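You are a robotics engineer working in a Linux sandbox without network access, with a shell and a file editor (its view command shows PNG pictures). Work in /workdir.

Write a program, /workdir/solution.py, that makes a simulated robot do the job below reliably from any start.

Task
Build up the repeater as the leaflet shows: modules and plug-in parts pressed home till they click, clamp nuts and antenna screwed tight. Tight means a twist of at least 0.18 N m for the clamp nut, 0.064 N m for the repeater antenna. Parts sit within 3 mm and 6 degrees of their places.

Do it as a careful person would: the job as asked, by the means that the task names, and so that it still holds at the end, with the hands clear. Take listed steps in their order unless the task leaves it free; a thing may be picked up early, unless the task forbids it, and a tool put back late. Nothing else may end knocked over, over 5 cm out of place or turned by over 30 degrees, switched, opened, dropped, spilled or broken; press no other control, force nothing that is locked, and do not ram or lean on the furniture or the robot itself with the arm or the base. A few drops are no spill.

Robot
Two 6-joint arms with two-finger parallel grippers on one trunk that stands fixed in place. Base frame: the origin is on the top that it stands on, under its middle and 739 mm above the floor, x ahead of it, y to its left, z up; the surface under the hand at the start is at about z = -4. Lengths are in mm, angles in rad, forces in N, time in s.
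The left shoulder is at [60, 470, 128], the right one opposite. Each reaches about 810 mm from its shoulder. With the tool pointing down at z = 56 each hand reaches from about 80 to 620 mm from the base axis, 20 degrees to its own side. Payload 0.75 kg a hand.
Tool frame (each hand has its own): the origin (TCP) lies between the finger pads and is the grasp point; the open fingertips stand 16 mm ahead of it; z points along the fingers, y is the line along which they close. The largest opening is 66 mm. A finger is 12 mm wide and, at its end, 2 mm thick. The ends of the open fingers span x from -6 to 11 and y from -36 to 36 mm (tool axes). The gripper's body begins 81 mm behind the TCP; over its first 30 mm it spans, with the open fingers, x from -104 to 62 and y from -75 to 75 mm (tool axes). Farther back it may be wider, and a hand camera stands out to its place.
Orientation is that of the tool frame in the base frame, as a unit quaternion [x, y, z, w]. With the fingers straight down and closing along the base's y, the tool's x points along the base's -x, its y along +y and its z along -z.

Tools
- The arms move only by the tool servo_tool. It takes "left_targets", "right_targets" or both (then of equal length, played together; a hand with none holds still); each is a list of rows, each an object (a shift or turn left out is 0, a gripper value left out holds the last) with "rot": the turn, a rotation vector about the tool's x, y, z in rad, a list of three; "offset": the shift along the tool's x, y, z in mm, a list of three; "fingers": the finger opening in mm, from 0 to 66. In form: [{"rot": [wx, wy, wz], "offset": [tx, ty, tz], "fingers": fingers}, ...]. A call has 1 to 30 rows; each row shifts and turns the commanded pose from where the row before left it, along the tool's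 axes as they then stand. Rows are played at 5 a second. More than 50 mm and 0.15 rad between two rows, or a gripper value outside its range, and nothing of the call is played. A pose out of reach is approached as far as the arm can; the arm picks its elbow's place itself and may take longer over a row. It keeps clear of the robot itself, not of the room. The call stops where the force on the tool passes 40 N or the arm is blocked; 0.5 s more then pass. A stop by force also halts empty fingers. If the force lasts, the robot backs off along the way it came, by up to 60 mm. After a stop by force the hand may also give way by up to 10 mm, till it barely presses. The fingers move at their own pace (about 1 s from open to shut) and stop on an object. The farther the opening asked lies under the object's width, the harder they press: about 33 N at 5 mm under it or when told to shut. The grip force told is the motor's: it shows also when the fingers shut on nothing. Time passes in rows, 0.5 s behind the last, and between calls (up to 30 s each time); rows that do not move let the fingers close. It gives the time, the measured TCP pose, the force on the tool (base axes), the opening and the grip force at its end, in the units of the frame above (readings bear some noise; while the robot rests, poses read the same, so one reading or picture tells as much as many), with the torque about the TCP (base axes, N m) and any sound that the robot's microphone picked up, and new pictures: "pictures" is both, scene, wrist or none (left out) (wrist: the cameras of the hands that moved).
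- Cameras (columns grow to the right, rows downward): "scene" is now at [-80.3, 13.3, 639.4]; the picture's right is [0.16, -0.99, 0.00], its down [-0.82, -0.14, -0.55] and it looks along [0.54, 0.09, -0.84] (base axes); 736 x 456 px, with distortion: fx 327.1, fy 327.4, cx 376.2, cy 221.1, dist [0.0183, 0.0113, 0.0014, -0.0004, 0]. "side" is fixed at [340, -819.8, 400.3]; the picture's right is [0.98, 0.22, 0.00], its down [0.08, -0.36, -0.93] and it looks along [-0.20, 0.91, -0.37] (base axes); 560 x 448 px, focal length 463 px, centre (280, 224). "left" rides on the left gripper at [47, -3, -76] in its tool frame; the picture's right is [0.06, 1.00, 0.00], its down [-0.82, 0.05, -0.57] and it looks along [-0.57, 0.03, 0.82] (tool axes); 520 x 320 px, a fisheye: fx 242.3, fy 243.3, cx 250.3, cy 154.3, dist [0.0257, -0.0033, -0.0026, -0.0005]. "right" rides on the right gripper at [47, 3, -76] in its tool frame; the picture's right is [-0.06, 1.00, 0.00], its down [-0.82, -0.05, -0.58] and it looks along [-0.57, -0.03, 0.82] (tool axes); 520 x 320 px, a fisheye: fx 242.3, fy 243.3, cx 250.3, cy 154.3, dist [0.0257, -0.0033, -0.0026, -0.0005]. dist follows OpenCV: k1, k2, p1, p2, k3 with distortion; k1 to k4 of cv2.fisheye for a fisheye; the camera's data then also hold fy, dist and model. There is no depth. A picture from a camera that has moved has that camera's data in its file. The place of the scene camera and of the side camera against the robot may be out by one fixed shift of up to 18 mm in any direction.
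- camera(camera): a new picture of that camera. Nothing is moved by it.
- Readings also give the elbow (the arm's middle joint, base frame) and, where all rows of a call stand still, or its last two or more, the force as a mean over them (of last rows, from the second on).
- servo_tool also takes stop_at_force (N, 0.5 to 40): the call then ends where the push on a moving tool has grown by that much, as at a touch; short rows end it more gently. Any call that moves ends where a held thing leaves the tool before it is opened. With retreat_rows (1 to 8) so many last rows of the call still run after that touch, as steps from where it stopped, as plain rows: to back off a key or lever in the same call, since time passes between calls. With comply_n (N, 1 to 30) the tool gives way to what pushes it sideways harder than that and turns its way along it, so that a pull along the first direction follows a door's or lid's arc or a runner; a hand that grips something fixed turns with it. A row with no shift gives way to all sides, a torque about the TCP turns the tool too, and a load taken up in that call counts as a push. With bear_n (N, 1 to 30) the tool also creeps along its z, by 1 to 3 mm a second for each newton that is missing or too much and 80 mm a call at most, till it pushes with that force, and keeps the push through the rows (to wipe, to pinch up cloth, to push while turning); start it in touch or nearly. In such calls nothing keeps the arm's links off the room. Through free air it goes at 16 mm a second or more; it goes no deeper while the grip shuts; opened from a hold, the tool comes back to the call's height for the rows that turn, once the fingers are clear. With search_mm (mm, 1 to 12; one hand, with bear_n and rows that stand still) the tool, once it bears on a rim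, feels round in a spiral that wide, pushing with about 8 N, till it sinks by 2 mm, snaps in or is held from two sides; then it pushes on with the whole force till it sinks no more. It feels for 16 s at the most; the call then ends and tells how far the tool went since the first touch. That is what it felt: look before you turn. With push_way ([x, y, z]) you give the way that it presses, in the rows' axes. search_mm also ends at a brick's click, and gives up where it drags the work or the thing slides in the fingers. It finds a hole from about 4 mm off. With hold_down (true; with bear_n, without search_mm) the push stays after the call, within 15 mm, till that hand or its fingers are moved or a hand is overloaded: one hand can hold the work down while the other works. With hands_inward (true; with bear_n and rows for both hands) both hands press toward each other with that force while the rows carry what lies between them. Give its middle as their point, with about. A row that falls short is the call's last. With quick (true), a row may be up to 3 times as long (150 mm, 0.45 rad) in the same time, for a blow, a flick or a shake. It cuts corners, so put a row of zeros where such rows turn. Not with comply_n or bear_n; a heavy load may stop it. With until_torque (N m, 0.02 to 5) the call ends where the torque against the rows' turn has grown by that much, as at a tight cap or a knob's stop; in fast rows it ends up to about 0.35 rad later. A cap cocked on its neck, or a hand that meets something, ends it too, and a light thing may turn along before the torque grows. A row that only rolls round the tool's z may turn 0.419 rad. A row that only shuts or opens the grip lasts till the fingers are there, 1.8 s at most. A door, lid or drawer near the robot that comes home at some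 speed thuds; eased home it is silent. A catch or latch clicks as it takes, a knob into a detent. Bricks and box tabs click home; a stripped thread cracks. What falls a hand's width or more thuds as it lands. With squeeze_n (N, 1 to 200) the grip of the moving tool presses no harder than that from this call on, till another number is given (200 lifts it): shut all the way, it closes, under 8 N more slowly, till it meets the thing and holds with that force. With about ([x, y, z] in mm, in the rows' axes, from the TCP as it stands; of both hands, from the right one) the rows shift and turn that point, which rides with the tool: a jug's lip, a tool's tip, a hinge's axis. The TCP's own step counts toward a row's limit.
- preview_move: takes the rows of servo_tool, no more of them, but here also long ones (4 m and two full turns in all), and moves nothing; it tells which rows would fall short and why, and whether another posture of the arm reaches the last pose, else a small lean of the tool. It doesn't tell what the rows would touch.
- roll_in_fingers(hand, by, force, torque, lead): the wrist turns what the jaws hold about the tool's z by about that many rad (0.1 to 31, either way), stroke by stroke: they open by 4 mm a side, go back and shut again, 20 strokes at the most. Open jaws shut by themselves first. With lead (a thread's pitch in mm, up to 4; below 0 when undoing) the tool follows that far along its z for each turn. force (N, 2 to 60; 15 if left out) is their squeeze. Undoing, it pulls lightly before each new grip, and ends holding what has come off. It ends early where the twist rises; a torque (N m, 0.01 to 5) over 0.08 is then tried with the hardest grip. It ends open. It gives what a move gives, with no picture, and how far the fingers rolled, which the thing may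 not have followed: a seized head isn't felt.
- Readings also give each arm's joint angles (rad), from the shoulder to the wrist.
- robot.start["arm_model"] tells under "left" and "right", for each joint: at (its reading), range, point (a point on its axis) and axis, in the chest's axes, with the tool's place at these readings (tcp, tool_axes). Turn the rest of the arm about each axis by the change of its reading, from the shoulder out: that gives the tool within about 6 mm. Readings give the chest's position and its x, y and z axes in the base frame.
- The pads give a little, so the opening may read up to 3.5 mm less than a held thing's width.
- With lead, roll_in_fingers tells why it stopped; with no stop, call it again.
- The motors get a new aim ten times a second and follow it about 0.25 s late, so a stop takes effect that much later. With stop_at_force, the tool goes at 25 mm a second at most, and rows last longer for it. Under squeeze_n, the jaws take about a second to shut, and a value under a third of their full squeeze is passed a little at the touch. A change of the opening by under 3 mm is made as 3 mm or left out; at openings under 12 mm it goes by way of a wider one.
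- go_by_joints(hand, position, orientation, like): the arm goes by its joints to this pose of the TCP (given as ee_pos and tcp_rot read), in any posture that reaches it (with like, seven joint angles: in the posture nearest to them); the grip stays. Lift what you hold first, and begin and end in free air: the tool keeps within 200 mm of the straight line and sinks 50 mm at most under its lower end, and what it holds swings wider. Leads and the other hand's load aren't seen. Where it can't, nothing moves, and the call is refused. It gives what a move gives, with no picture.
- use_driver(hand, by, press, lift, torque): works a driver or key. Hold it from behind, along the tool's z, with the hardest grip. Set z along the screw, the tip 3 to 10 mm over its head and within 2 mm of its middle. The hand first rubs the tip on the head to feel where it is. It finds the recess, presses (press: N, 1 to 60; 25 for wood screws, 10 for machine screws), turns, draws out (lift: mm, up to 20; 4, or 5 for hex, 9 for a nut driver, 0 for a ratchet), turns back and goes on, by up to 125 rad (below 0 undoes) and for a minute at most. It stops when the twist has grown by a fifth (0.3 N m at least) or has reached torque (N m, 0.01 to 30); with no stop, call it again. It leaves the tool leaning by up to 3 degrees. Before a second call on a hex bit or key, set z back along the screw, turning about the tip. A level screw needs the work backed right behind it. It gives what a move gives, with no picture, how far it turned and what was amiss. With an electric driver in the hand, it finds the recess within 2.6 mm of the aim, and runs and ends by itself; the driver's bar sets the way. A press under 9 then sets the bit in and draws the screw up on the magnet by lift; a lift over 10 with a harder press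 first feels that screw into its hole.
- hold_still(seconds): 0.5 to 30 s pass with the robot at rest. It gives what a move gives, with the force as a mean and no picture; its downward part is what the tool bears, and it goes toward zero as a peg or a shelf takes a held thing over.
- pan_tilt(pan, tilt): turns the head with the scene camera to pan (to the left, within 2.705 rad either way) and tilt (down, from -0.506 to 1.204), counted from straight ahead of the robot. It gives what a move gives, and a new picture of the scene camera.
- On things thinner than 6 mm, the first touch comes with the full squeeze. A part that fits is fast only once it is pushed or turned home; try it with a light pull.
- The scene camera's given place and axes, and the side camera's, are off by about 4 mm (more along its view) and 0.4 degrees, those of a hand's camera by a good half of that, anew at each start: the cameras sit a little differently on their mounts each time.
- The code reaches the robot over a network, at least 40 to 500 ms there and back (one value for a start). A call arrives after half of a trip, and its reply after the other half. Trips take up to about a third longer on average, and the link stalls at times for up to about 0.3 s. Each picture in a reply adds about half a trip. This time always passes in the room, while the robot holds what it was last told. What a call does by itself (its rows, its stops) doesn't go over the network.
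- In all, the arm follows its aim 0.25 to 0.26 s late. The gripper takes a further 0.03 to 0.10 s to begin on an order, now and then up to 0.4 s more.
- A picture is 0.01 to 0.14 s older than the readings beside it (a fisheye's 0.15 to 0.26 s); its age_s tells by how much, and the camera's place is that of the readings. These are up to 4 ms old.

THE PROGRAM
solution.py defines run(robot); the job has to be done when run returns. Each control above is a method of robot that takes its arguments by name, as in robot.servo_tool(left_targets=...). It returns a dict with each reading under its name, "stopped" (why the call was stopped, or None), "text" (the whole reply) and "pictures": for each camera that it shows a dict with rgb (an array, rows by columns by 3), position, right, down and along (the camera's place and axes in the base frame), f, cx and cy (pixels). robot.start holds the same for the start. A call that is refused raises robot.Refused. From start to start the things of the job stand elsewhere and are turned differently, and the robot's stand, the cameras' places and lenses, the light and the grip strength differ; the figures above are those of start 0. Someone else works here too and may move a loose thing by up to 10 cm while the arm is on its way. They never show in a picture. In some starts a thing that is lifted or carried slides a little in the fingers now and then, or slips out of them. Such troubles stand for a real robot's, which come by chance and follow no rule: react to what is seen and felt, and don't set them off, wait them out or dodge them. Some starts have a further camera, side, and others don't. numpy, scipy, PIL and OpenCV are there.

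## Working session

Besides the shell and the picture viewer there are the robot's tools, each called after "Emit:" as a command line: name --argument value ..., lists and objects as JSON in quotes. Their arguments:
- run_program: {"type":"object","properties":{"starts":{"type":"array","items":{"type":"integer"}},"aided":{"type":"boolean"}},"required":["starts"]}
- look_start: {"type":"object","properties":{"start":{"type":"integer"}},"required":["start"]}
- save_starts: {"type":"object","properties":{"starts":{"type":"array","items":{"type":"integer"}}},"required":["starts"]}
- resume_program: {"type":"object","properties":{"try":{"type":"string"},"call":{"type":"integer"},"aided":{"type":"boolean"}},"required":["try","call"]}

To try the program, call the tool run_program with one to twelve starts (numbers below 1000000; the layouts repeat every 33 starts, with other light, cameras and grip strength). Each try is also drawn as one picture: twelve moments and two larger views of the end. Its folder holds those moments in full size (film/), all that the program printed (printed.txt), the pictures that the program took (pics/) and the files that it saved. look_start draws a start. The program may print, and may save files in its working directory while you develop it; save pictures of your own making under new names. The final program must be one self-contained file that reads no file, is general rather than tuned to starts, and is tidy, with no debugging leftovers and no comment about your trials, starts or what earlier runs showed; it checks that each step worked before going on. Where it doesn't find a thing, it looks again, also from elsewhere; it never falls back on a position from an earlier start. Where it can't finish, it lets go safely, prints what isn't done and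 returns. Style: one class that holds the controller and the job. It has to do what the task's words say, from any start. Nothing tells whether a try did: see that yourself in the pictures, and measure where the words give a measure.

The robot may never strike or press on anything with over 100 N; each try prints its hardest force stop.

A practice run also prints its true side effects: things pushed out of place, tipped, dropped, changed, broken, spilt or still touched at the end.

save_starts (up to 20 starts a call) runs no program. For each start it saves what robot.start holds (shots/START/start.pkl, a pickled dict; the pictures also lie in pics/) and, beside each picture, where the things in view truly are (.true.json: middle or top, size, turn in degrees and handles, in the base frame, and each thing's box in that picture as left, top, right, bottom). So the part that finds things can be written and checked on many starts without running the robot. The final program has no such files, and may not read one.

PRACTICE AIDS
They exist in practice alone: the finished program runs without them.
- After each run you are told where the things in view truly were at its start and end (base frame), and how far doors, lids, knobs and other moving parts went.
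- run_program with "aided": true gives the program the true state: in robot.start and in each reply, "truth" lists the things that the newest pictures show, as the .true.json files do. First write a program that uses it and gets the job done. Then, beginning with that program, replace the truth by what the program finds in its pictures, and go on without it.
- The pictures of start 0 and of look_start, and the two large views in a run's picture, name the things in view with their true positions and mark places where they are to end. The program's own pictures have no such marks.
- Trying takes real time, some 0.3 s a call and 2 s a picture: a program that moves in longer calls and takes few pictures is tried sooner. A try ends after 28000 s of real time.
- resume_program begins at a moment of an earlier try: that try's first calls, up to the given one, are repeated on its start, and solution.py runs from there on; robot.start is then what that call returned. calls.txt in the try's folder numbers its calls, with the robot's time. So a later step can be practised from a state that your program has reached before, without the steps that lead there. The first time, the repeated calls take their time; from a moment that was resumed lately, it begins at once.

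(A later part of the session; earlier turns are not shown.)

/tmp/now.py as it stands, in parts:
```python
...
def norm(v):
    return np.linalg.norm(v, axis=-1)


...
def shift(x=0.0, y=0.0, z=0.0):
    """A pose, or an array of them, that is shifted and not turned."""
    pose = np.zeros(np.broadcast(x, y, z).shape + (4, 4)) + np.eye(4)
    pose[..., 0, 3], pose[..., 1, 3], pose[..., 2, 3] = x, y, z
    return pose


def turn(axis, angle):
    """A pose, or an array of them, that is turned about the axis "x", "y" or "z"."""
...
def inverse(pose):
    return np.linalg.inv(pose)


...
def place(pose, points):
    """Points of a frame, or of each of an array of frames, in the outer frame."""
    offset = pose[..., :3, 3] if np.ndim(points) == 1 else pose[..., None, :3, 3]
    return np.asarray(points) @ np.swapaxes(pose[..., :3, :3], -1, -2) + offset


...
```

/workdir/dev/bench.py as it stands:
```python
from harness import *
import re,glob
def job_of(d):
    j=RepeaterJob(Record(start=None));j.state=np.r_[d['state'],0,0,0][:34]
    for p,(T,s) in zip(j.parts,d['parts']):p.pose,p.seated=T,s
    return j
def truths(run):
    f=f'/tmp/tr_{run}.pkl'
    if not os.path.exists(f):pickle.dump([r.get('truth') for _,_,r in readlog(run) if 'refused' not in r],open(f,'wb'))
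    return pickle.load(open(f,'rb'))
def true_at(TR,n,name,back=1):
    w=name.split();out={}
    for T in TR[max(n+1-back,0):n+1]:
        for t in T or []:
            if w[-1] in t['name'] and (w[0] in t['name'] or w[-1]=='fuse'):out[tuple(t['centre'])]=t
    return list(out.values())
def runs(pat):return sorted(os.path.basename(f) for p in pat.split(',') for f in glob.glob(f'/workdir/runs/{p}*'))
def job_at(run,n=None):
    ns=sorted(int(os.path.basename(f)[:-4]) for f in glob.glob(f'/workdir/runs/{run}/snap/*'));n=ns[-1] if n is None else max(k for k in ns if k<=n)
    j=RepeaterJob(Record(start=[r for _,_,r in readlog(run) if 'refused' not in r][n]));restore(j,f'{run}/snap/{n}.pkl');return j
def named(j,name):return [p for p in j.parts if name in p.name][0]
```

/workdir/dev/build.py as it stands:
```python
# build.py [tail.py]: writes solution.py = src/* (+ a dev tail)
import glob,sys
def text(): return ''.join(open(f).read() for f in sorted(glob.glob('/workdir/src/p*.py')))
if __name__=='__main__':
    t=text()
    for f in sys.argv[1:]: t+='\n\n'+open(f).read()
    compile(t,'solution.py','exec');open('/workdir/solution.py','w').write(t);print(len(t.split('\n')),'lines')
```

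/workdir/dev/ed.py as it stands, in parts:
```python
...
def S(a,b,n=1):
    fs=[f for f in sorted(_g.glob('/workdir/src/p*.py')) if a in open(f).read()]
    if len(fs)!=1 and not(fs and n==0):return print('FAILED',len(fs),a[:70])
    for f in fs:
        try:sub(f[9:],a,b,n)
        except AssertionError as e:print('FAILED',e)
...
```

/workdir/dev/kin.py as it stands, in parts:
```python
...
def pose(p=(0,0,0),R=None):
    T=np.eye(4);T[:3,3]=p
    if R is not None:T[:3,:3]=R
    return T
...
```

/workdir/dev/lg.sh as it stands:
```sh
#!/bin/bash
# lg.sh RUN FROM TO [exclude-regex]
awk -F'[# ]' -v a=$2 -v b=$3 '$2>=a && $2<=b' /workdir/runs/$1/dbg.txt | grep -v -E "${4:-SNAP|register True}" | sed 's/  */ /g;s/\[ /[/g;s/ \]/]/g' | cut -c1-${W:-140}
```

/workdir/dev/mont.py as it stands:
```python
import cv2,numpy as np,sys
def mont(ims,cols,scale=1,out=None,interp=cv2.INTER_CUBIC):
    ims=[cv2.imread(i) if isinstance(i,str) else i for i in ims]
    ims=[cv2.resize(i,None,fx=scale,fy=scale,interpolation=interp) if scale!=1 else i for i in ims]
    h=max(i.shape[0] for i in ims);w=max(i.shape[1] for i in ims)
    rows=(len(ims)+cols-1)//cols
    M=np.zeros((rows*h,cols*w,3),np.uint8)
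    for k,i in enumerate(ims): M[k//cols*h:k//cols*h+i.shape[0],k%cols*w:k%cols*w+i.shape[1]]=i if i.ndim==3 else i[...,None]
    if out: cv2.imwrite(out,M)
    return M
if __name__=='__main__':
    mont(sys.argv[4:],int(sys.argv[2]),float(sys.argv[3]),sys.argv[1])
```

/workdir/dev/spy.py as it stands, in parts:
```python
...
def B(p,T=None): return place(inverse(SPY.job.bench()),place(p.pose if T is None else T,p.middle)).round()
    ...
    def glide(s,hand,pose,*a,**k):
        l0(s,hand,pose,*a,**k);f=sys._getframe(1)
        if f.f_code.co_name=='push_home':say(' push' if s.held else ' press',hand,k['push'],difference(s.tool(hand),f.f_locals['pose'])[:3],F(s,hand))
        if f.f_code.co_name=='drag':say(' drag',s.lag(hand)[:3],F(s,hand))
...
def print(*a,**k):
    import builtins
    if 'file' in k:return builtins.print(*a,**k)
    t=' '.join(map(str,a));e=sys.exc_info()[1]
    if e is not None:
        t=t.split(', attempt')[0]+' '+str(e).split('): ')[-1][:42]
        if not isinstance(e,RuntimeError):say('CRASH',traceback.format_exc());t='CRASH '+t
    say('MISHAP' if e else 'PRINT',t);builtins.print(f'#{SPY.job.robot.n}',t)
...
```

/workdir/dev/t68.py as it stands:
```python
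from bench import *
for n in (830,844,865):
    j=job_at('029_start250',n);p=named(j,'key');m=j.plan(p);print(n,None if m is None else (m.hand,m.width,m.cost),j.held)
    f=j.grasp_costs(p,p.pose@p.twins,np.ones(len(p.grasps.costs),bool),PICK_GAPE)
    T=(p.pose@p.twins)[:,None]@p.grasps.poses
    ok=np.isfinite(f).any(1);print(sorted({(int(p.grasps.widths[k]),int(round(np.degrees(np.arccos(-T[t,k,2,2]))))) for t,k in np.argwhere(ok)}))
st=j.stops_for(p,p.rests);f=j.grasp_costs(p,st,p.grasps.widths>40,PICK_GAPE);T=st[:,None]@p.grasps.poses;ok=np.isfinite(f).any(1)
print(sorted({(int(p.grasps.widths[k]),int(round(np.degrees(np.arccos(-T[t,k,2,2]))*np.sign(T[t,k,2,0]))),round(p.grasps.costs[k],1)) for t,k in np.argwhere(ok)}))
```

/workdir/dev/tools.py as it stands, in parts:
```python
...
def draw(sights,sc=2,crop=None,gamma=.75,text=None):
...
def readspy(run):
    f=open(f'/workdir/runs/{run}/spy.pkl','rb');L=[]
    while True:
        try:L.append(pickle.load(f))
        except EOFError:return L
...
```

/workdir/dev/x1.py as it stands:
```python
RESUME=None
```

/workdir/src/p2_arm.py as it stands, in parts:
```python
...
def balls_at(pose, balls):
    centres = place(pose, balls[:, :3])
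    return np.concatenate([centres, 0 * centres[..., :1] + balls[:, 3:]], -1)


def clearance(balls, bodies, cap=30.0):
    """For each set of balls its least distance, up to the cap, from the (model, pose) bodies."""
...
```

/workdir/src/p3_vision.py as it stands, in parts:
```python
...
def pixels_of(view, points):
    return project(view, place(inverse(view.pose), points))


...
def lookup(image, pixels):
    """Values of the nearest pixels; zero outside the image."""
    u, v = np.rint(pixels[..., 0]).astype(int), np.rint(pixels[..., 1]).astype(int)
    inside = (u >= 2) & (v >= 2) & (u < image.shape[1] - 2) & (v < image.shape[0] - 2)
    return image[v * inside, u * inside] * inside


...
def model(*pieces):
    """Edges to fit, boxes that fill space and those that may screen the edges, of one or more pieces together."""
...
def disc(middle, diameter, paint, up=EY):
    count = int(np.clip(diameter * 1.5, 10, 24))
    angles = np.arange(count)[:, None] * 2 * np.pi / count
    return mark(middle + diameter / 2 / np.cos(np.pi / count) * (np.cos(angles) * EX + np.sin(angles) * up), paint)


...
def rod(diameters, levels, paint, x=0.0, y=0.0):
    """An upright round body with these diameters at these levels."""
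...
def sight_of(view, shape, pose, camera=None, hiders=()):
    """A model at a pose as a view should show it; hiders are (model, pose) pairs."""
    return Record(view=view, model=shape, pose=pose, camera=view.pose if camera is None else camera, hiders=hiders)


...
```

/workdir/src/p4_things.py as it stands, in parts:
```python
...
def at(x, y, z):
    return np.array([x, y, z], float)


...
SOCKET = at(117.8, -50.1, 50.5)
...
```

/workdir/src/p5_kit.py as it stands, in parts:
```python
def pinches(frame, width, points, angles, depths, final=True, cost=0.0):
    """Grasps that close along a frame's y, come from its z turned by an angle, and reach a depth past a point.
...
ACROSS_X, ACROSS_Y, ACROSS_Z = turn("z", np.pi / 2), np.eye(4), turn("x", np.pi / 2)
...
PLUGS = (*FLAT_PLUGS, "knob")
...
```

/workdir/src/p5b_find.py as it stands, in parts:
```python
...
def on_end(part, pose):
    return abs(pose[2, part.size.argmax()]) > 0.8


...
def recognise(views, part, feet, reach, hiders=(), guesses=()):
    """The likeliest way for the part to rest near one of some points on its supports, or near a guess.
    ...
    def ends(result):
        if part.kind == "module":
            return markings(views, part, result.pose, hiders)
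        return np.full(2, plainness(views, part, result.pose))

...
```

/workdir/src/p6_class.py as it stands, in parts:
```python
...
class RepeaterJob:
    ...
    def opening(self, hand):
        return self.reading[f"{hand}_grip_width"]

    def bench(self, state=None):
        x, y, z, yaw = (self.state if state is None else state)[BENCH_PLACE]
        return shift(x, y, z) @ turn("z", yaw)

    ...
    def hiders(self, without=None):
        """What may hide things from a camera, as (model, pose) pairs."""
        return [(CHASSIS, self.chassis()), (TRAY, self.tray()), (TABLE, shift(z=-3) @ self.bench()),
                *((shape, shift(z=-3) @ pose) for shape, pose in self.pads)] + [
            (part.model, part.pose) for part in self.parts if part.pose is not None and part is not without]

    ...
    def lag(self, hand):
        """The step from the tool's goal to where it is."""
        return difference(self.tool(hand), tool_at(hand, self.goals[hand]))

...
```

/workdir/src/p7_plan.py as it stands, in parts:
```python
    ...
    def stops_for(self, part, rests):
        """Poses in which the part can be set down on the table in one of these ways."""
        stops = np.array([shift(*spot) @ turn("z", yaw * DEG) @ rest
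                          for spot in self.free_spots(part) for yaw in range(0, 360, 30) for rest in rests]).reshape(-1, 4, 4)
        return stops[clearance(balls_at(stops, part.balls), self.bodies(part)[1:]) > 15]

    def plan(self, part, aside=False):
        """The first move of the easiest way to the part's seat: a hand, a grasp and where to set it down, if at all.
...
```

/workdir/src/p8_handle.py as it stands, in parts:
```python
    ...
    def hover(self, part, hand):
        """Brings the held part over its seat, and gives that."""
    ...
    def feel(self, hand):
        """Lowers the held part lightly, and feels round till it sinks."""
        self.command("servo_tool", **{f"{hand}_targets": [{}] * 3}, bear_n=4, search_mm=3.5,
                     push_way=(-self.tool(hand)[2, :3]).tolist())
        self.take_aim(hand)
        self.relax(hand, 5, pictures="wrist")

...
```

```bash
cd /workdir/dev && cat > e1.py <<'EOF'
from ed import *
# 1
S('''    def feet(self, part, point):''','''    def is_taken(self, part, pose):
        """Whether the part's middle would lie in the body of one that is already fast."""
        fast = [(Record(boxes=other.model.boxes[:1]), other.pose) for other in self.parts if other.seated]
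        return clearance(balls_at(pose, np.r_[part.middle, 1][None]), fast) < 0

    def feet(self, part, point):''')
S("                    if merit > best:\n","                    if merit > best and not self.is_taken(part, result.pose):\n")
S("            if result.belief < min(0.36 + 0.1 * count, 0.54):","            if result.belief < min(0.36 + 0.1 * count, 0.54) or self.is_taken(part, result.pose):")
# 2
S('''        seat, rim, dip = self.hover(part, hand), part.depth, 2 if part.kind in TORQUES else 6
''','''        seat, rim, (dip, push) = self.hover(part, hand), part.depth, LANDINGS.get(part.kind, (6, 7))
''')
S('''            self.glide(hand, above, 2)
            if part.kind == "knob":
                self.feel(hand)
            else:
                self.glide(hand, near, 1.2)
                self.glide(hand, down, 1, 2, push=7 if part.kind in PLUGS else 1, pictures="wrist")
            bias += 0.6 * (np.clip(self.lag(hand)[:3] @ seat[:3, :2], -2.5, 2.5) - bias)
''','''            self.glide(hand, above, 2)
            if part.kind == "knob":
                self.feel(hand)
            else:
                lower = shift(z=-np.clip(self.lag(hand)[2] - 1, 0, 7))
                self.glide(hand, lower @ near, 1.2)
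                self.glide(hand, lower @ down, 1, 2, push=push, pictures="wrist")
            bias += 0.6 * np.clip(self.lag(hand)[:3] @ seat[:3, :2] - bias, -2.5, 2.5)
''')
S("+ 1.2 * (offsets @ self.grip[1, :2]) ** 2)","+ 0.6 * (offsets @ self.grip[1, :2]) ** 2)")
S('''TORQUES, PITCH, STROKE =''','''# How far below the rim of its seat a part is aimed as it lands, and with what push.
LANDINGS = {**dict.fromkeys(PLUGS, (6, 7)), "module": (6, 1), "bar": (6, 1), "nut": (2, 1), "antenna": (8, 4)}
TORQUES, PITCH, STROKE =''')
S("LANDINGS.get(part.kind, (6, 7))","LANDINGS[part.kind]")
S('shape, SOCKET, 3.5, grasps','shape, SOCKET, 9, grasps')
# 5
S('''              pinches(ACROSS_Y, thickness, [(0, 0, height - 12)], range(-60, 61, 15), [0], cost=0.3),
''','''              pinches(ACROSS_Y, thickness, [(0, 0, height - 12)], range(-30, 31, 15), [0], cost=0.3),
              pinches(ACROSS_Y, thickness, [(0, 0, height - 12)], (-90, -60, -45, 45, 60, 90), [0], cost=1.5),
''')
S("            stops = self.stops_for(part, part.rests)\n","            stops = self.stops_for(part, part.rests + [way for way in part.stands if abs(way[2, 0] * part.pose[2, 0]) > 0.9])\n")
EOF
python e1.py; cd ..; python dev/build.py dev/spy.py dev/x1.py; cd dev; python t68.py | head -6; W=170 ./lg.sh 029_start251 755 800 "SNAP|register|grip" | head -24; W=170 ./lg.sh 029_start253 152 200 "SNAP|register|grip" | head -14
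```

```text
2220 lines
830 ('left', np.float64(9.0), np.float64(7.649006581614678)) None
[(9, 1), (42, 1), (42, 15), (42, 30), (42, 45)]
844 ('left', np.float64(42.0), np.float64(7.648917313916668)) None
[(9, 0), (42, 0), (42, 15), (42, 30), (42, 45)]
865 ('left', np.float64(42.0), np.float64(7.717716281221842)) None
[(42, 0), (42, 15), (42, 30), (42, 45)]
#755 1979 inspect antenna right 0.82 True [390. 89. 46.] [-0. 0. 1.] [0.96, 0.97]
#755 1979 PLAN antenna right w12 c0.1 g0.0 -15>-15 seat
#757 1988 approach 0.88/33 [272.8 137.9 -46.2 0.1 0.3 104.8]
#760 1993 fingers 0 -> 12.6 off [-2.5 -0. 0.3] moved [-0. 0. -0.4] 33.4
#766 2007 miss [-1.1 0.6 6.3 0. -0.3 0.1] [3.1 5.5 6.3] out aim [0. 0.] lag [-1.2 0.3 4.7]
#771 2015 miss [1. -0.4 7.9 -0.3 0.1 -0.1] [2.6 4.2 1.7] out aim [0.5 0.] lag [0.2 0.2 3.2]
#776 2022 miss [-1. -0.3 8.6 -0.5 -0. -0.2] [2.3 3.4 3.4] out aim [-1. -1.] lag [-0.6 1.2 4.5]
#781 2030 miss [0.4 0.4 9.4 0.2 -0.1 0.] [3.1 6.1 3.6] out aim [1. 1.] lag [-0.3 0.3 4.3]
#786 2039 miss [2. 0.5 8.6 -0.3 0.5 -0.1] [1.9 3.3 3.3] out aim [1.8 1.2] lag [-0. -0.1 4.6]
#791 2046 miss [-1. -0.4 7.6 -0. -0.2 -0.2] [2. 3.6 3.6] out aim [-1.8 -1.5] lag [0.3 1.2 3.1]
#796 2053 miss [-3.4 -2.5 10.3 -0. 0.3 -0.] [-1.2 -2.4 0.2] out aim [-2.2 -1.5] lag [-1.1 -0.5 6.]
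#152 460 PLAN transmitter module left w32 c0.9 g0.0 -50>40 seat
#154 472 approach 0.87/110 [-318.8 71.2 47.1 -1.3 125.5 -127.5]
#157 478 fingers 0 -> 31.8 off [0.9 -1.4 -0.9] moved [0.6 -0.2 -0.3] 31.0
#164 498 miss [-0.5 1.5 24.4 0.3 0. 0.2] [2.6 -11.4 1.6] out aim [0. 0.] lag [-0.6 1.2 4.9]
#169 507 miss [0. 1.4 27.9 0. -0.4 0.4] [0.6 -2.2 1.4] out aim [0. -0.5] lag [-0.6 2.7 8.4]
#174 514 miss [-0.9 -0.2 27.8 -0.2 -0.3 0.3] [0.6 -3. 1.] out aim [0. -0.8] lag [-1.7 2.6 8.1]
#179 523 miss [0. -1.3 26.7 -0.1 -0.3 0.5] [0.7 -3.1 1.] out aim [0.2 -1.2] lag [-1.6 2.1 7.8]
#184 531 miss [-0.3 0.4 26.8 0.4 -0.1 0.4] [0.9 -3.9 0.6] out aim [1. 0.2] lag [-2.6 2.1 7.7]
#189 539 miss [0. -3. 29.1 -0.3 -0.7 0.1] [0.5 -2.6 1.2] out aim [0. -2.5] lag [-2.7 2.2 9.4]
#194 547 miss [2.1 0.7 29.1 0.1 -0.3 0.] [-0.4 1. 0.7] out aim [1.2 0.] lag [-1.7 2.7 9.7]
#199 554 miss [-0.5 4.6 27.3 0.8 -0.2 0.1] [-1. 3.1 0.4] out aim [0.2 3.] lag [-2.7 3.1 8.3]
```

```bash
cd /workdir/dev && cat t44.py; python t44.py 029_start253 160 175 | cut -c1-170; python t44.py 029_start251 763 777 | cut -c1-170
```

```text
from bench import *
run=sys.argv[1];L=[x for x in readlog(run) if 'refused' not in x[2]];a,b=map(int,sys.argv[2:4]);j=job_at(run,a)
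for n in range(a,b+1):
    j.reading=r=L[n][2];h='left' if 'left_targets' in L[n][1] or L[n][1].get('hand')=='left' else 'right';T=j.tool(h);rows=L[n][1].get(h+'_targets',[])
    print(n,h,len(rows),'cmd',(T[:3,:3]@sum((np.array(x.get('offset',[0,0,0])) for x in rows),np.zeros(3))).round(1),'at',T[:3,3].round(1),j.joints(h).round(3)[:3],r[h+'_contact_force'],j.opening(h))
160 left 20 cmd [-123.7  -50.1  -73. ] at [364.5 -70.3 120.9] [-1.26  0.87  0.71] [-6.6, 20.2, -6.1] 31.8
161 left 7 cmd [  3.2   2.5 -40.3] at [363.6 -67.3  75.1] [-1.26  0.87  0.86] [-1.0, 5.7, -2.1] 31.8
162 left 4 cmd [ 0.4 -0.4  2.8] at [362.7 -66.7  76.9] [-1.26  0.87  0.85] [0.2, -3.7, -2.8] 31.8
163 left 6 cmd [ 1.2  0.  -6.1] at [365.9 -67.1  76.1] [-1.25  0.88  0.86] [1.4, -5.2, -0.9] 31.8
164 left 6 cmd [-0.1 -0.1 -3.8] at [365.5 -67.6  74.9] [-1.26  0.87  0.86] [2.6, -10.4, 1.5] 31.8
165 left 2 cmd [-0.1 -1.1 17.8] at [365.9 -66.6  78.7] [-1.26  0.87  0.85] [-2.9, 6.0, -6.9] 31.8
166 left 4 cmd [-0.   0.6 23.7] at [366.6 -66.4  96.1] [-1.25  0.86  0.82] [0.4, -0.7, -6.4] 31.8
167 left 4 cmd [ -4.7  -1.5 -30.9] at [365.4 -67.6  87.7] [-1.25  0.86  0.84] [1.6, -4.2, 0.9] 31.8
168 left 6 cmd [ 1.2  0.  -6.8] at [365.7 -67.4  80.1] [-1.25  0.87  0.85] [0.0, 1.9, 1.4] 31.8
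169 left 5 cmd [-0.1 -0.1 -3.7] at [365.9 -67.9  78.4] [-1.25  0.87  0.85] [1.3, -1.9, 0.6] 31.8
170 left 2 cmd [ 3.8  0.6 21.3] at [365.4 -66.5  77.8] [-1.25  0.87  0.86] [0.2, 0.4, -6.9] 31.8
171 left 3 cmd [-0.7  0.7 19.3] at [365.1 -66.   92.3] [-1.25  0.86  0.83] [1.8, -3.4, -8.0] 31.8
172 left 4 cmd [ -4.1  -1.  -29.9] at [364.7 -66.5  87.2] [-1.26  0.86  0.85] [0.0, -0.5, -0.8] 31.8
173 left 6 cmd [ 0.2 -0.3 -7. ] at [364.9 -67.9  82.5] [-1.26  0.86  0.85] [0.5, -2.0, 1.3] 31.8
174 left 5 cmd [-0.1 -0.1 -3.7] at [364.6 -66.8  78. ] [-1.26  0.86  0.87] [1.3, -3.3, -0.1] 31.8
175 left 2 cmd [ 3.5  1.7 20.8] at [365.4 -66.1  79.7] [-1.26  0.87  0.86] [-1.1, 4.5, -5.7] 31.8
763 right 6 cmd [  1.5  -4.  -18.8] at [337.  -48.  127.9] [1.08 0.65 0.95] [5.6, 10.1, -1.5] 12.2
764 right 4 cmd [  1.1   2.4 -10. ] at [338.  -45.  132.9] [1.08 0.66 0.92] [0.7, 2.2, 3.3] 12.2
765 right 3 cmd [-0.   0.1 -3. ] at [338.  -44.1 130.9] [1.08 0.66 0.92] [2.0, 2.5, 3.1] 12.2
766 right 5 cmd [-0.1  0.1 -3.4] at [338.  -44.4 126.8] [1.08 0.66 0.94] [2.9, 6.7, 6.8] 12.2
767 right 2 cmd [ 0.9  1.3 14.8] at [340.4 -44.1 134.6] [1.07 0.66 0.91] [-6.4, -9.6, -4.8] 12.2
768 right 6 cmd [ 3.7  0.2 10.6] at [342.5 -43.9 149.5] [1.07 0.66 0.85] [-8.0, -14.6, -4.0] 12.2
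769 right 7 cmd [-5.5 -4.  -1.4] at [339.3 -46.6 136.6] [1.07 0.65 0.93] [9.0, 16.9, 2.1] 12.2
770 right 3 cmd [ 0.3  0.1 -7.8] at [338.7 -47.4 131.4] [1.07 0.64 0.95] [8.2, 14.7, 2.1] 12.2
771 right 6 cmd [ 0.3  0.  -9.7] at [337.8 -47.3 128.1] [1.07 0.64 0.96] [3.4, 4.1, 2.5] 12.2
772 right 2 cmd [0.8 0.4 9.5] at [337.4 -47.8 129.9] [1.07 0.64 0.96] [-3.7, -4.4, -4.8] 12.2
773 right 4 cmd [-0.3 -0.3 19.2] at [338.2 -47.  143.9] [1.07 0.64 0.91] [0.1, 1.3, -4.3] 12.2
774 right 4 cmd [ -1.6   1.6 -26.1] at [338.2 -44.8 134.9] [1.07 0.66 0.92] [-3.9, -6.9, -1.2] 12.2
775 right 3 cmd [-0.   0.1 -3. ] at [338.  -45.7 131.2] [1.07 0.65 0.93] [3.8, 6.4, 3.3] 12.2
776 right 5 cmd [-0.1  0.1 -3.4] at [337.5 -44.7 129.3] [1.08 0.66 0.94] [3.3, 4.1, 3.2] 12.2
777 right 2 cmd [ 1.8  0.9 14.6] at [337.8 -44.2 134. ] [1.08 0.66 0.92] [-3.6, -8.3, -4.2] 12.2
```

```bash
cd /workdir/dev && cat harness.py; cat bG.py; grep -n "^def \|^class " tools.py; W=170 ./lg.sh 029_start251 838 860 "SNAP|register" | head -24
```

```text
import os,sys
os.environ.setdefault('OPENBLAS_NUM_THREADS','1');sys.path.insert(0,'/workdir/dev')
import build
_f=f'/tmp/built_{os.getpid()%7}.py';open(_f,'w').write(build.text())
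exec(compile(build.text(),_f,'exec'))
exec(compile(open('/workdir/dev/tools.py').read(),'/workdir/dev/tools.py','exec'))
# bG.py RUNPAT regex [v]: re-run the chains of grip fits
from bench import *
S=[]
for run in runs(sys.argv[1]):
    last=None
    for tag,n,d in readspy(run):
        if tag=='search' or not re.search(sys.argv[2],d['name']):continue
        if tag=='pick':
            if last:print()
            last=None
        if tag!='grip':continue
        j=job_of(d);p=named(j,d['name']);v=fat(d['view']);tool=d['tool']
        if last is None:grips,shares,last=[d['grip']],[.72],1;g0=d['grip'];print(run[9:],n,end=': ');k=0
        r,sl=find_grip(v,p,tool,grips,max(shares[-2:]));shares.append(r.share);g=inverse(tool)@r.pose;S.append(r.share);k+=1
        if sl:grips[1:]=*grips[1:][-1:],g
        e=(r.pose-tool@g0)[:3,3];hx=unit(tool[:3,0]*(1,1,0))
        if k<9:print(f'{"S" if sl else "g"}{r.share*100:.0f}({e@hx:.1f},{e[2]:.0f})',end=' ')
    if last:print()
print(np.percentile(S,[0,5,20,50]))
7:def loadpic(path):
9:def draw(sights,sc=2,crop=None,gamma=.75,text=None):
25:def truth(s):
27:class Rec:
48:def readlog(run):
54:def pic(r,c):
56:def slim(v):
58:def fat(d):
62:def readspy(run):
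67:def restore(j,path):
#839 2126 fingers 25 -> 25.2 off [-0.1 -0.8 0.8] moved [0.5 -0.2 0.] 0.0
#841 2131 inspect antenna right 0.97 True [355. -217. 7.] [0. -1. 0.] [0.97]
#841 2131 PLAN antenna right w12 c1.7 g0.0 -30>60 seat
#843 2139 approach 0.92/46 [279.2 -175.3 -43.3 -74.2 -62.9 61.9]
#846 2145 fingers 0 -> 12.6 off [-0.3 0.7 0.8] moved [-0.2 -0.4 -0.2] 33.4
#847 2147 grip 0.71/50 [0.1 -0.7 0.2 0.1 -0.2 0.]
#849 2156 SLID 0.83/46 [-0.5 3.7 -17.3 2.1 -0.2 -0.]
#850 2158 grip 0.83/46 [-0. 0. -0. -0.2 -0. -0.]
#853 2163 grip 0.79/46 [-0.1 0.2 -0.3 -0. 0.1 -0.]
#853 2163 miss [0.7 -1.4 0.9 -0.2 -0. 0.1] [0. 0.1 3.1] IN aim [0. 0.] lag [0.6 -1. -0.3]
#856 2167 fingers 17 -> 17.3 off [-0.2 -0.2 -0.2] moved [-0.1 -0. -0.1] 0.1
#857 2170 check_seat 0.32/45 [0.1 -4.3 4.7 -2.4 -0.9 -0.]
#857 2170 MISHAP antenna it does not stand in its seat
#859 2176 inspect antenna right 0.38 True [108. -45. 47.] [0. -1. 0.] [0.41]
#860 2184 inspect antenna right 0.34 True [109. -30. 47.] [0. -1. -0.] [0.36, 0.36]
```

```bash
cd /workdir/dev && sed -i "s/if tag=='pick':/if tag in('pick','approach'):/" bG.py && python bG.py 029 antenna > /tmp/a0.txt; python - <<'EOF'
from ed import *
S('''    shape = model(rod((15.8, 15, 12.5, 11.7), (0, 24, 38, 84), "dark"))''','''    shape = model(rod((15.8, 15, 12.5, 11.7), (0, 24, 38, 84), "dark"), disc(at(0, 0, 84), 11.5, "any"))
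    shape.screens = []''')
EOF
python bG.py 029 antenna > /tmp/a1.txt; paste -d'\n' /tmp/a0.txt /tmp/a1.txt | cut -c1-120; python cr.py 4 300 70 "029_start251:antenna:847:850:grip" "029_start252:antenna:0:2000:grip"
```

```text
249 894: g86(-1.0,1) g82(-0.7,2) g86(-0.6,1) g83(-2.3,-0) 
249 894: g82(-0.9,1) g74(-0.9,1) g89(-0.2,2) S84(-2.1,1) 
250 948: g84(0.1,1) S73(0.3,0) S74(0.2,1) g71(-0.9,1) 
250 948: S83(0.2,1) S69(0.5,1) g77(0.7,2) g70(-0.7,2) 
251 761: g83(-1.3,1) g84(-0.7,0) g80(-0.8,0) g82(-1.1,0) g86(-0.7,1) g85(-0.9,0) g80(-0.6,1) g83(-0.8,0) 
251 761: g80(-1.3,1) g81(-0.5,1) g82(-0.6,1) g80(-0.9,1) g85(-0.6,1) g84(-0.8,1) g79(-0.5,1) g81(-0.6,1) 
251 847: g71(0.3,1) S82(5.6,-19) g83(4.7,-19) g79(5.0,-19) 
251 847: g73(1.6,1) g65(-0.9,2) S67(-0.5,1) g80(-0.9,2) 
252 788: g85(-0.4,1) g84(0.2,0) g88(0.1,0) g86(-1.1,0) 
252 788: g87(-0.2,1) g84(0.3,1) g90(0.3,1) g87(-0.8,1) 
253 899: g81(-1.2,0) g83(-0.9,-1) g84(-0.9,-1) g82(-2.0,-0) g82(-0.9,0) 
253 899: g77(-1.2,0) g76(-0.9,-1) g82(-0.4,1) g78(-1.9,0) g78(-0.7,1) 
254 689: g88(-1.1,1) g84(-0.7,1) g88(-0.7,1) g87(-1.9,0) 
254 689: g88(-1.1,1) g85(-0.5,2) g88(-0.2,2) g82(-1.7,1) 
281 715: g88(-1.0,1) g84(-1.2,0) g89(-0.6,0) g87(-1.8,-0) 
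281 715: g90(-0.8,1) S83(-1.0,1) g90(-0.2,2) g90(-1.4,1) 
289 685: g91(-1.1,1) g88(-1.0,0) g87(-0.9,-0) g85(-2.3,-0) 
289 685: g90(-1.0,1) g87(-0.8,1) g85(-0.6,1) g85(-1.8,1) 
[0.71 0.74 0.82 0.84]
[0.65 0.69 0.78 0.83]
7
```

View /workdir/v/a.png

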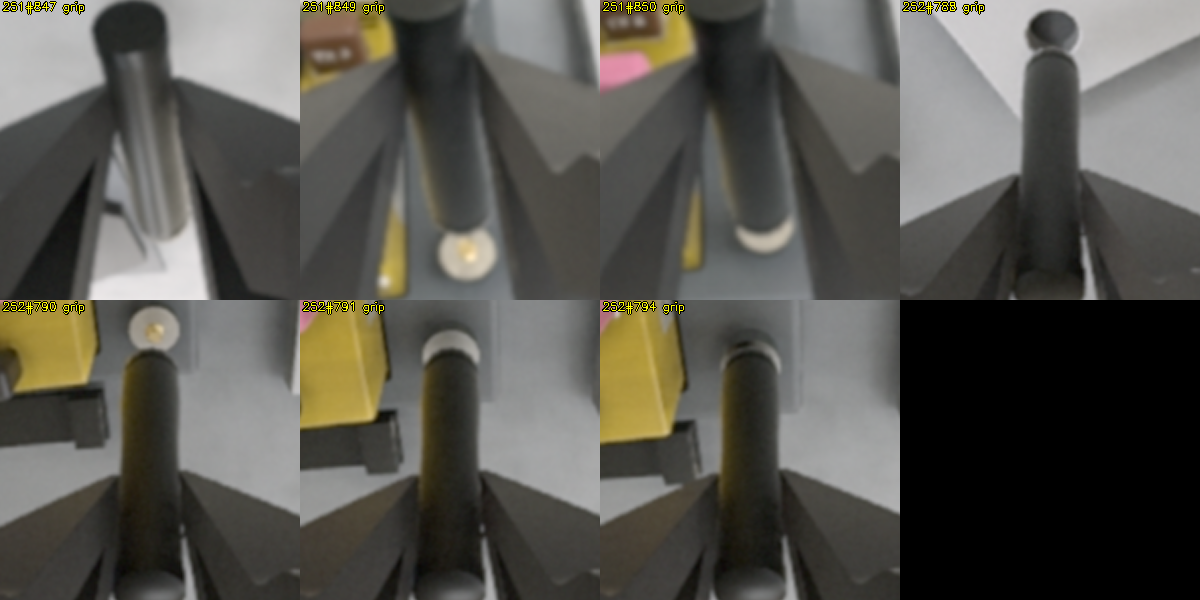

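```bash
cd /workdir/dev && cat > e2.py <<'EOF'
from ed import *
S("\n    shape.screens = []","")
S("screens=boxes * (len(pieces) > 1),","screens=boxes * (sum(bool(piece.boxes) for piece in pieces) > 1),")
S('''    def unlikely(pose):
        return 0.15 * (part.holder is None and max(pose[2, :3] @ rest[2, :3] for rest in part.rests) < 0.7)
''','''    def flatness(pose):
        return max(pose[2, :3] @ rest[2, :3] for rest in part.rests)

    def unlikely(pose):
        return 0.15 * (part.holder is None and flatness(pose) < 0.7)
''')
S('''    best.sure = ((not flips or ends(best).min() > 0.45)
                 and (len(views) > 1 or not (unlikely(best.pose) or on_end(part, best.pose))))
''','''    plain = flatness(best.pose) > 0.97 and part.kind != "antenna" and not on_end(part, best.pose)
    best.sure = (not flips or ends(best).min() > 0.45) and (plain or len(views) > 1)
''')
S('''        if abs(self.opening(hand) - move.width + 1) > 4:
            raise RuntimeError("the fingers did not close on it")
        grip =''','''        part.misses = part.misses + 1 if self.opening(hand) < 3 else 0
        if part.misses > 1:
            part.ruled_out.append(place(part.pose, part.middle))
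            part.pose = None
        if abs(self.opening(hand) - move.width + 1) > 4:
            raise RuntimeError("the fingers did not close on it")
        grip =''')
S("seated=False, ruled_out=[])","seated=False, ruled_out=[], misses=0)")
EOF
python e2.py; cd ..; python dev/build.py dev/spy.py dev/x1.py; python dev/lint.py | grep -v "unused local"; cat dev/t63.py; grep -n "inspect right clamp nut" runs/029_start255/dbg.txt | cut -c1-150 | head -5
```

```text
2227 lines
unused top run
longest line 133
from bench import *
run='029_start255'
for tag,n,d in readspy(run):
    if n in (338,395) and tag=='inspect':
        j=job_of(d);p=named(j,'right clamp');v=fat(d['view']);T=j.bench()@shift(429,-64,0)@turn('z',np.pi/2)@p.stands[0];p.pose=T
        r=recognise([v],p,j.feet(p,place(T,p.middle)),14,j.hiders(p),[T]);B=inverse(j.bench())
        print(n,r.belief,r.share,r.sure,place(B@r.pose,p.middle).round(),(B@r.pose)[:3,2].round(2))
        if n==395:
            j=job_at(run,395);p=named(j,'right clamp');p.pose=r.pose;j.held=None;m=j.plan(p);print(m and (m.hand,m.cost,m.stop is None,(p.pose@m.grasp)[:3,2].round(2)))
144:#146 475  inspect right clamp nut left 0.45 False [-278.  -90.   44.] [-0.  -0.8 -0.6] [0.45]
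146:#148 484  inspect right clamp nut left 0.27 False [-265. -103.   37.] [ 0. -0.  1.] [0.27, 0.26]
152:#152 510  inspect right clamp nut left 0.58 False [-275.  -88.   42.] [-0.5 -0.7 -0.4] [0.58]
154:#154 519  inspect right clamp nut left 0.48 False [-263. -100.   38.] [-0.3 -0.1  1. ] [0.48, 0.0]
156:#156 530  inspect right clamp nut left 0.33 False [-263. -101.   38.] [-0.3 -0.1  1. ] [0.42, 0.0, 0.23]
```

```bash
cd /workdir/dev && cat > t63.py <<'EOF'
from bench import *
run='029_start255';k=0;ims=[]
for tag,n,d in readspy(run):
    vs=d['views'] if tag=='search' else [d['view']]
    j=job_of(d);p=named(j,'right clamp');T=j.bench()@shift(429,-64,0)@turn('z',np.pi/2)@p.stands[0];pt=place(T,p.middle)
    for v in vs:
        if norm(v['pose'][:3,3]-pt)>215 or k>5:continue
        v=fat(v);px=pixels_of(v,pt)
        if not lookup(v.clear,px):continue
        k+=1;p.pose=T
        r=recognise([v],p,j.feet(p,pt),14,j.hiders(p),[T]);B=inverse(j.bench())
        print(n,tag,round(norm(v.pose[:3,3]-pt)),round(r.belief,2),r.sure,place(B@r.pose,p.middle).round(),(B@r.pose)[:3,2].round(2))
        im=draw([sight_of(v,p.model,r.pose)],4);u,w=(px*4).astype(int);ims.append(cv2.getRectSubPix(im,(300,300),(float(u),float(w))))
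        jj=job_at(run,395);q=named(jj,'right clamp');q.pose=r.pose;jj.held=None;m=jj.plan(q);print(m and (m.hand,round(m.cost,1),m.stop is None,(B@q.pose@m.grasp)[:3,2].round(2),(B@q.pose@m.grasp)[:3,1].round(2)))
if ims:cv2.imwrite('../v/a.png',np.hstack(ims))
EOF
python t63.py
```

```text
338 rec 162 0.49 False [430. -64.  14.] [ 0.68 -0.    0.73]
('right', np.float64(0.2), True, array([-0.22,  0.  , -0.97]), array([0., 1., 0.]))
338 search 162 0.49 False [430. -64.  14.] [ 0.68 -0.    0.73]
('right', np.float64(0.2), True, array([-0.22,  0.  , -0.97]), array([0., 1., 0.]))
340 search 162 0.49 False [430. -64.  14.] [ 0.68 -0.    0.73]
('right', np.float64(0.2), True, array([-0.22,  0.  , -0.97]), array([0., 1., 0.]))
340 search 162 0.49 False [430. -64.  14.] [ 0.68 -0.    0.73]
('right', np.float64(0.2), True, array([-0.22,  0.  , -0.97]), array([0., 1., 0.]))
341 search 162 0.49 False [430. -64.  14.] [ 0.68 -0.    0.73]
('right', np.float64(0.2), True, array([-0.22,  0.  , -0.97]), array([0., 1., 0.]))
342 search 162 0.49 False [430. -64.  14.] [ 0.68 -0.    0.73]
('right', np.float64(0.2), True, array([-0.22,  0.  , -0.97]), array([0., 1., 0.]))
```

View /workdir/v/a.png

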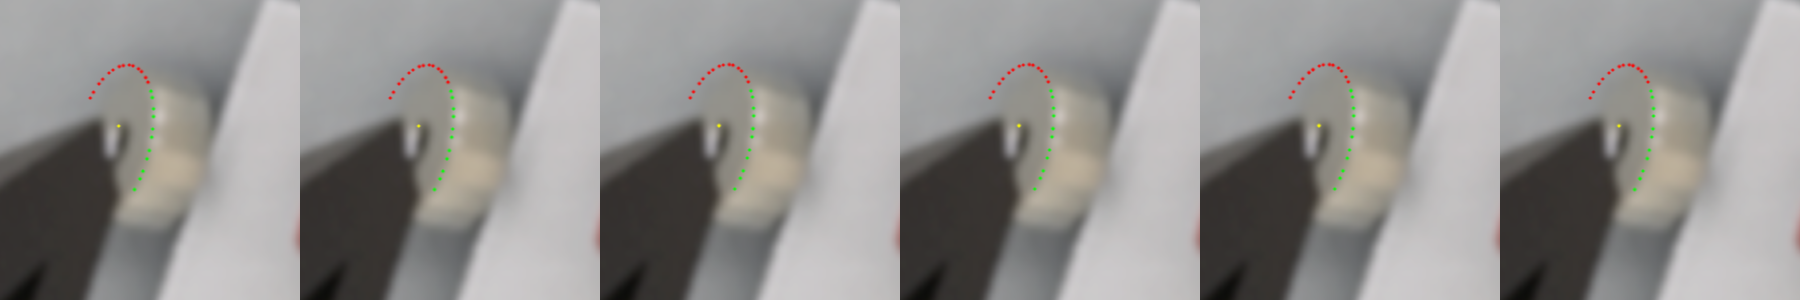

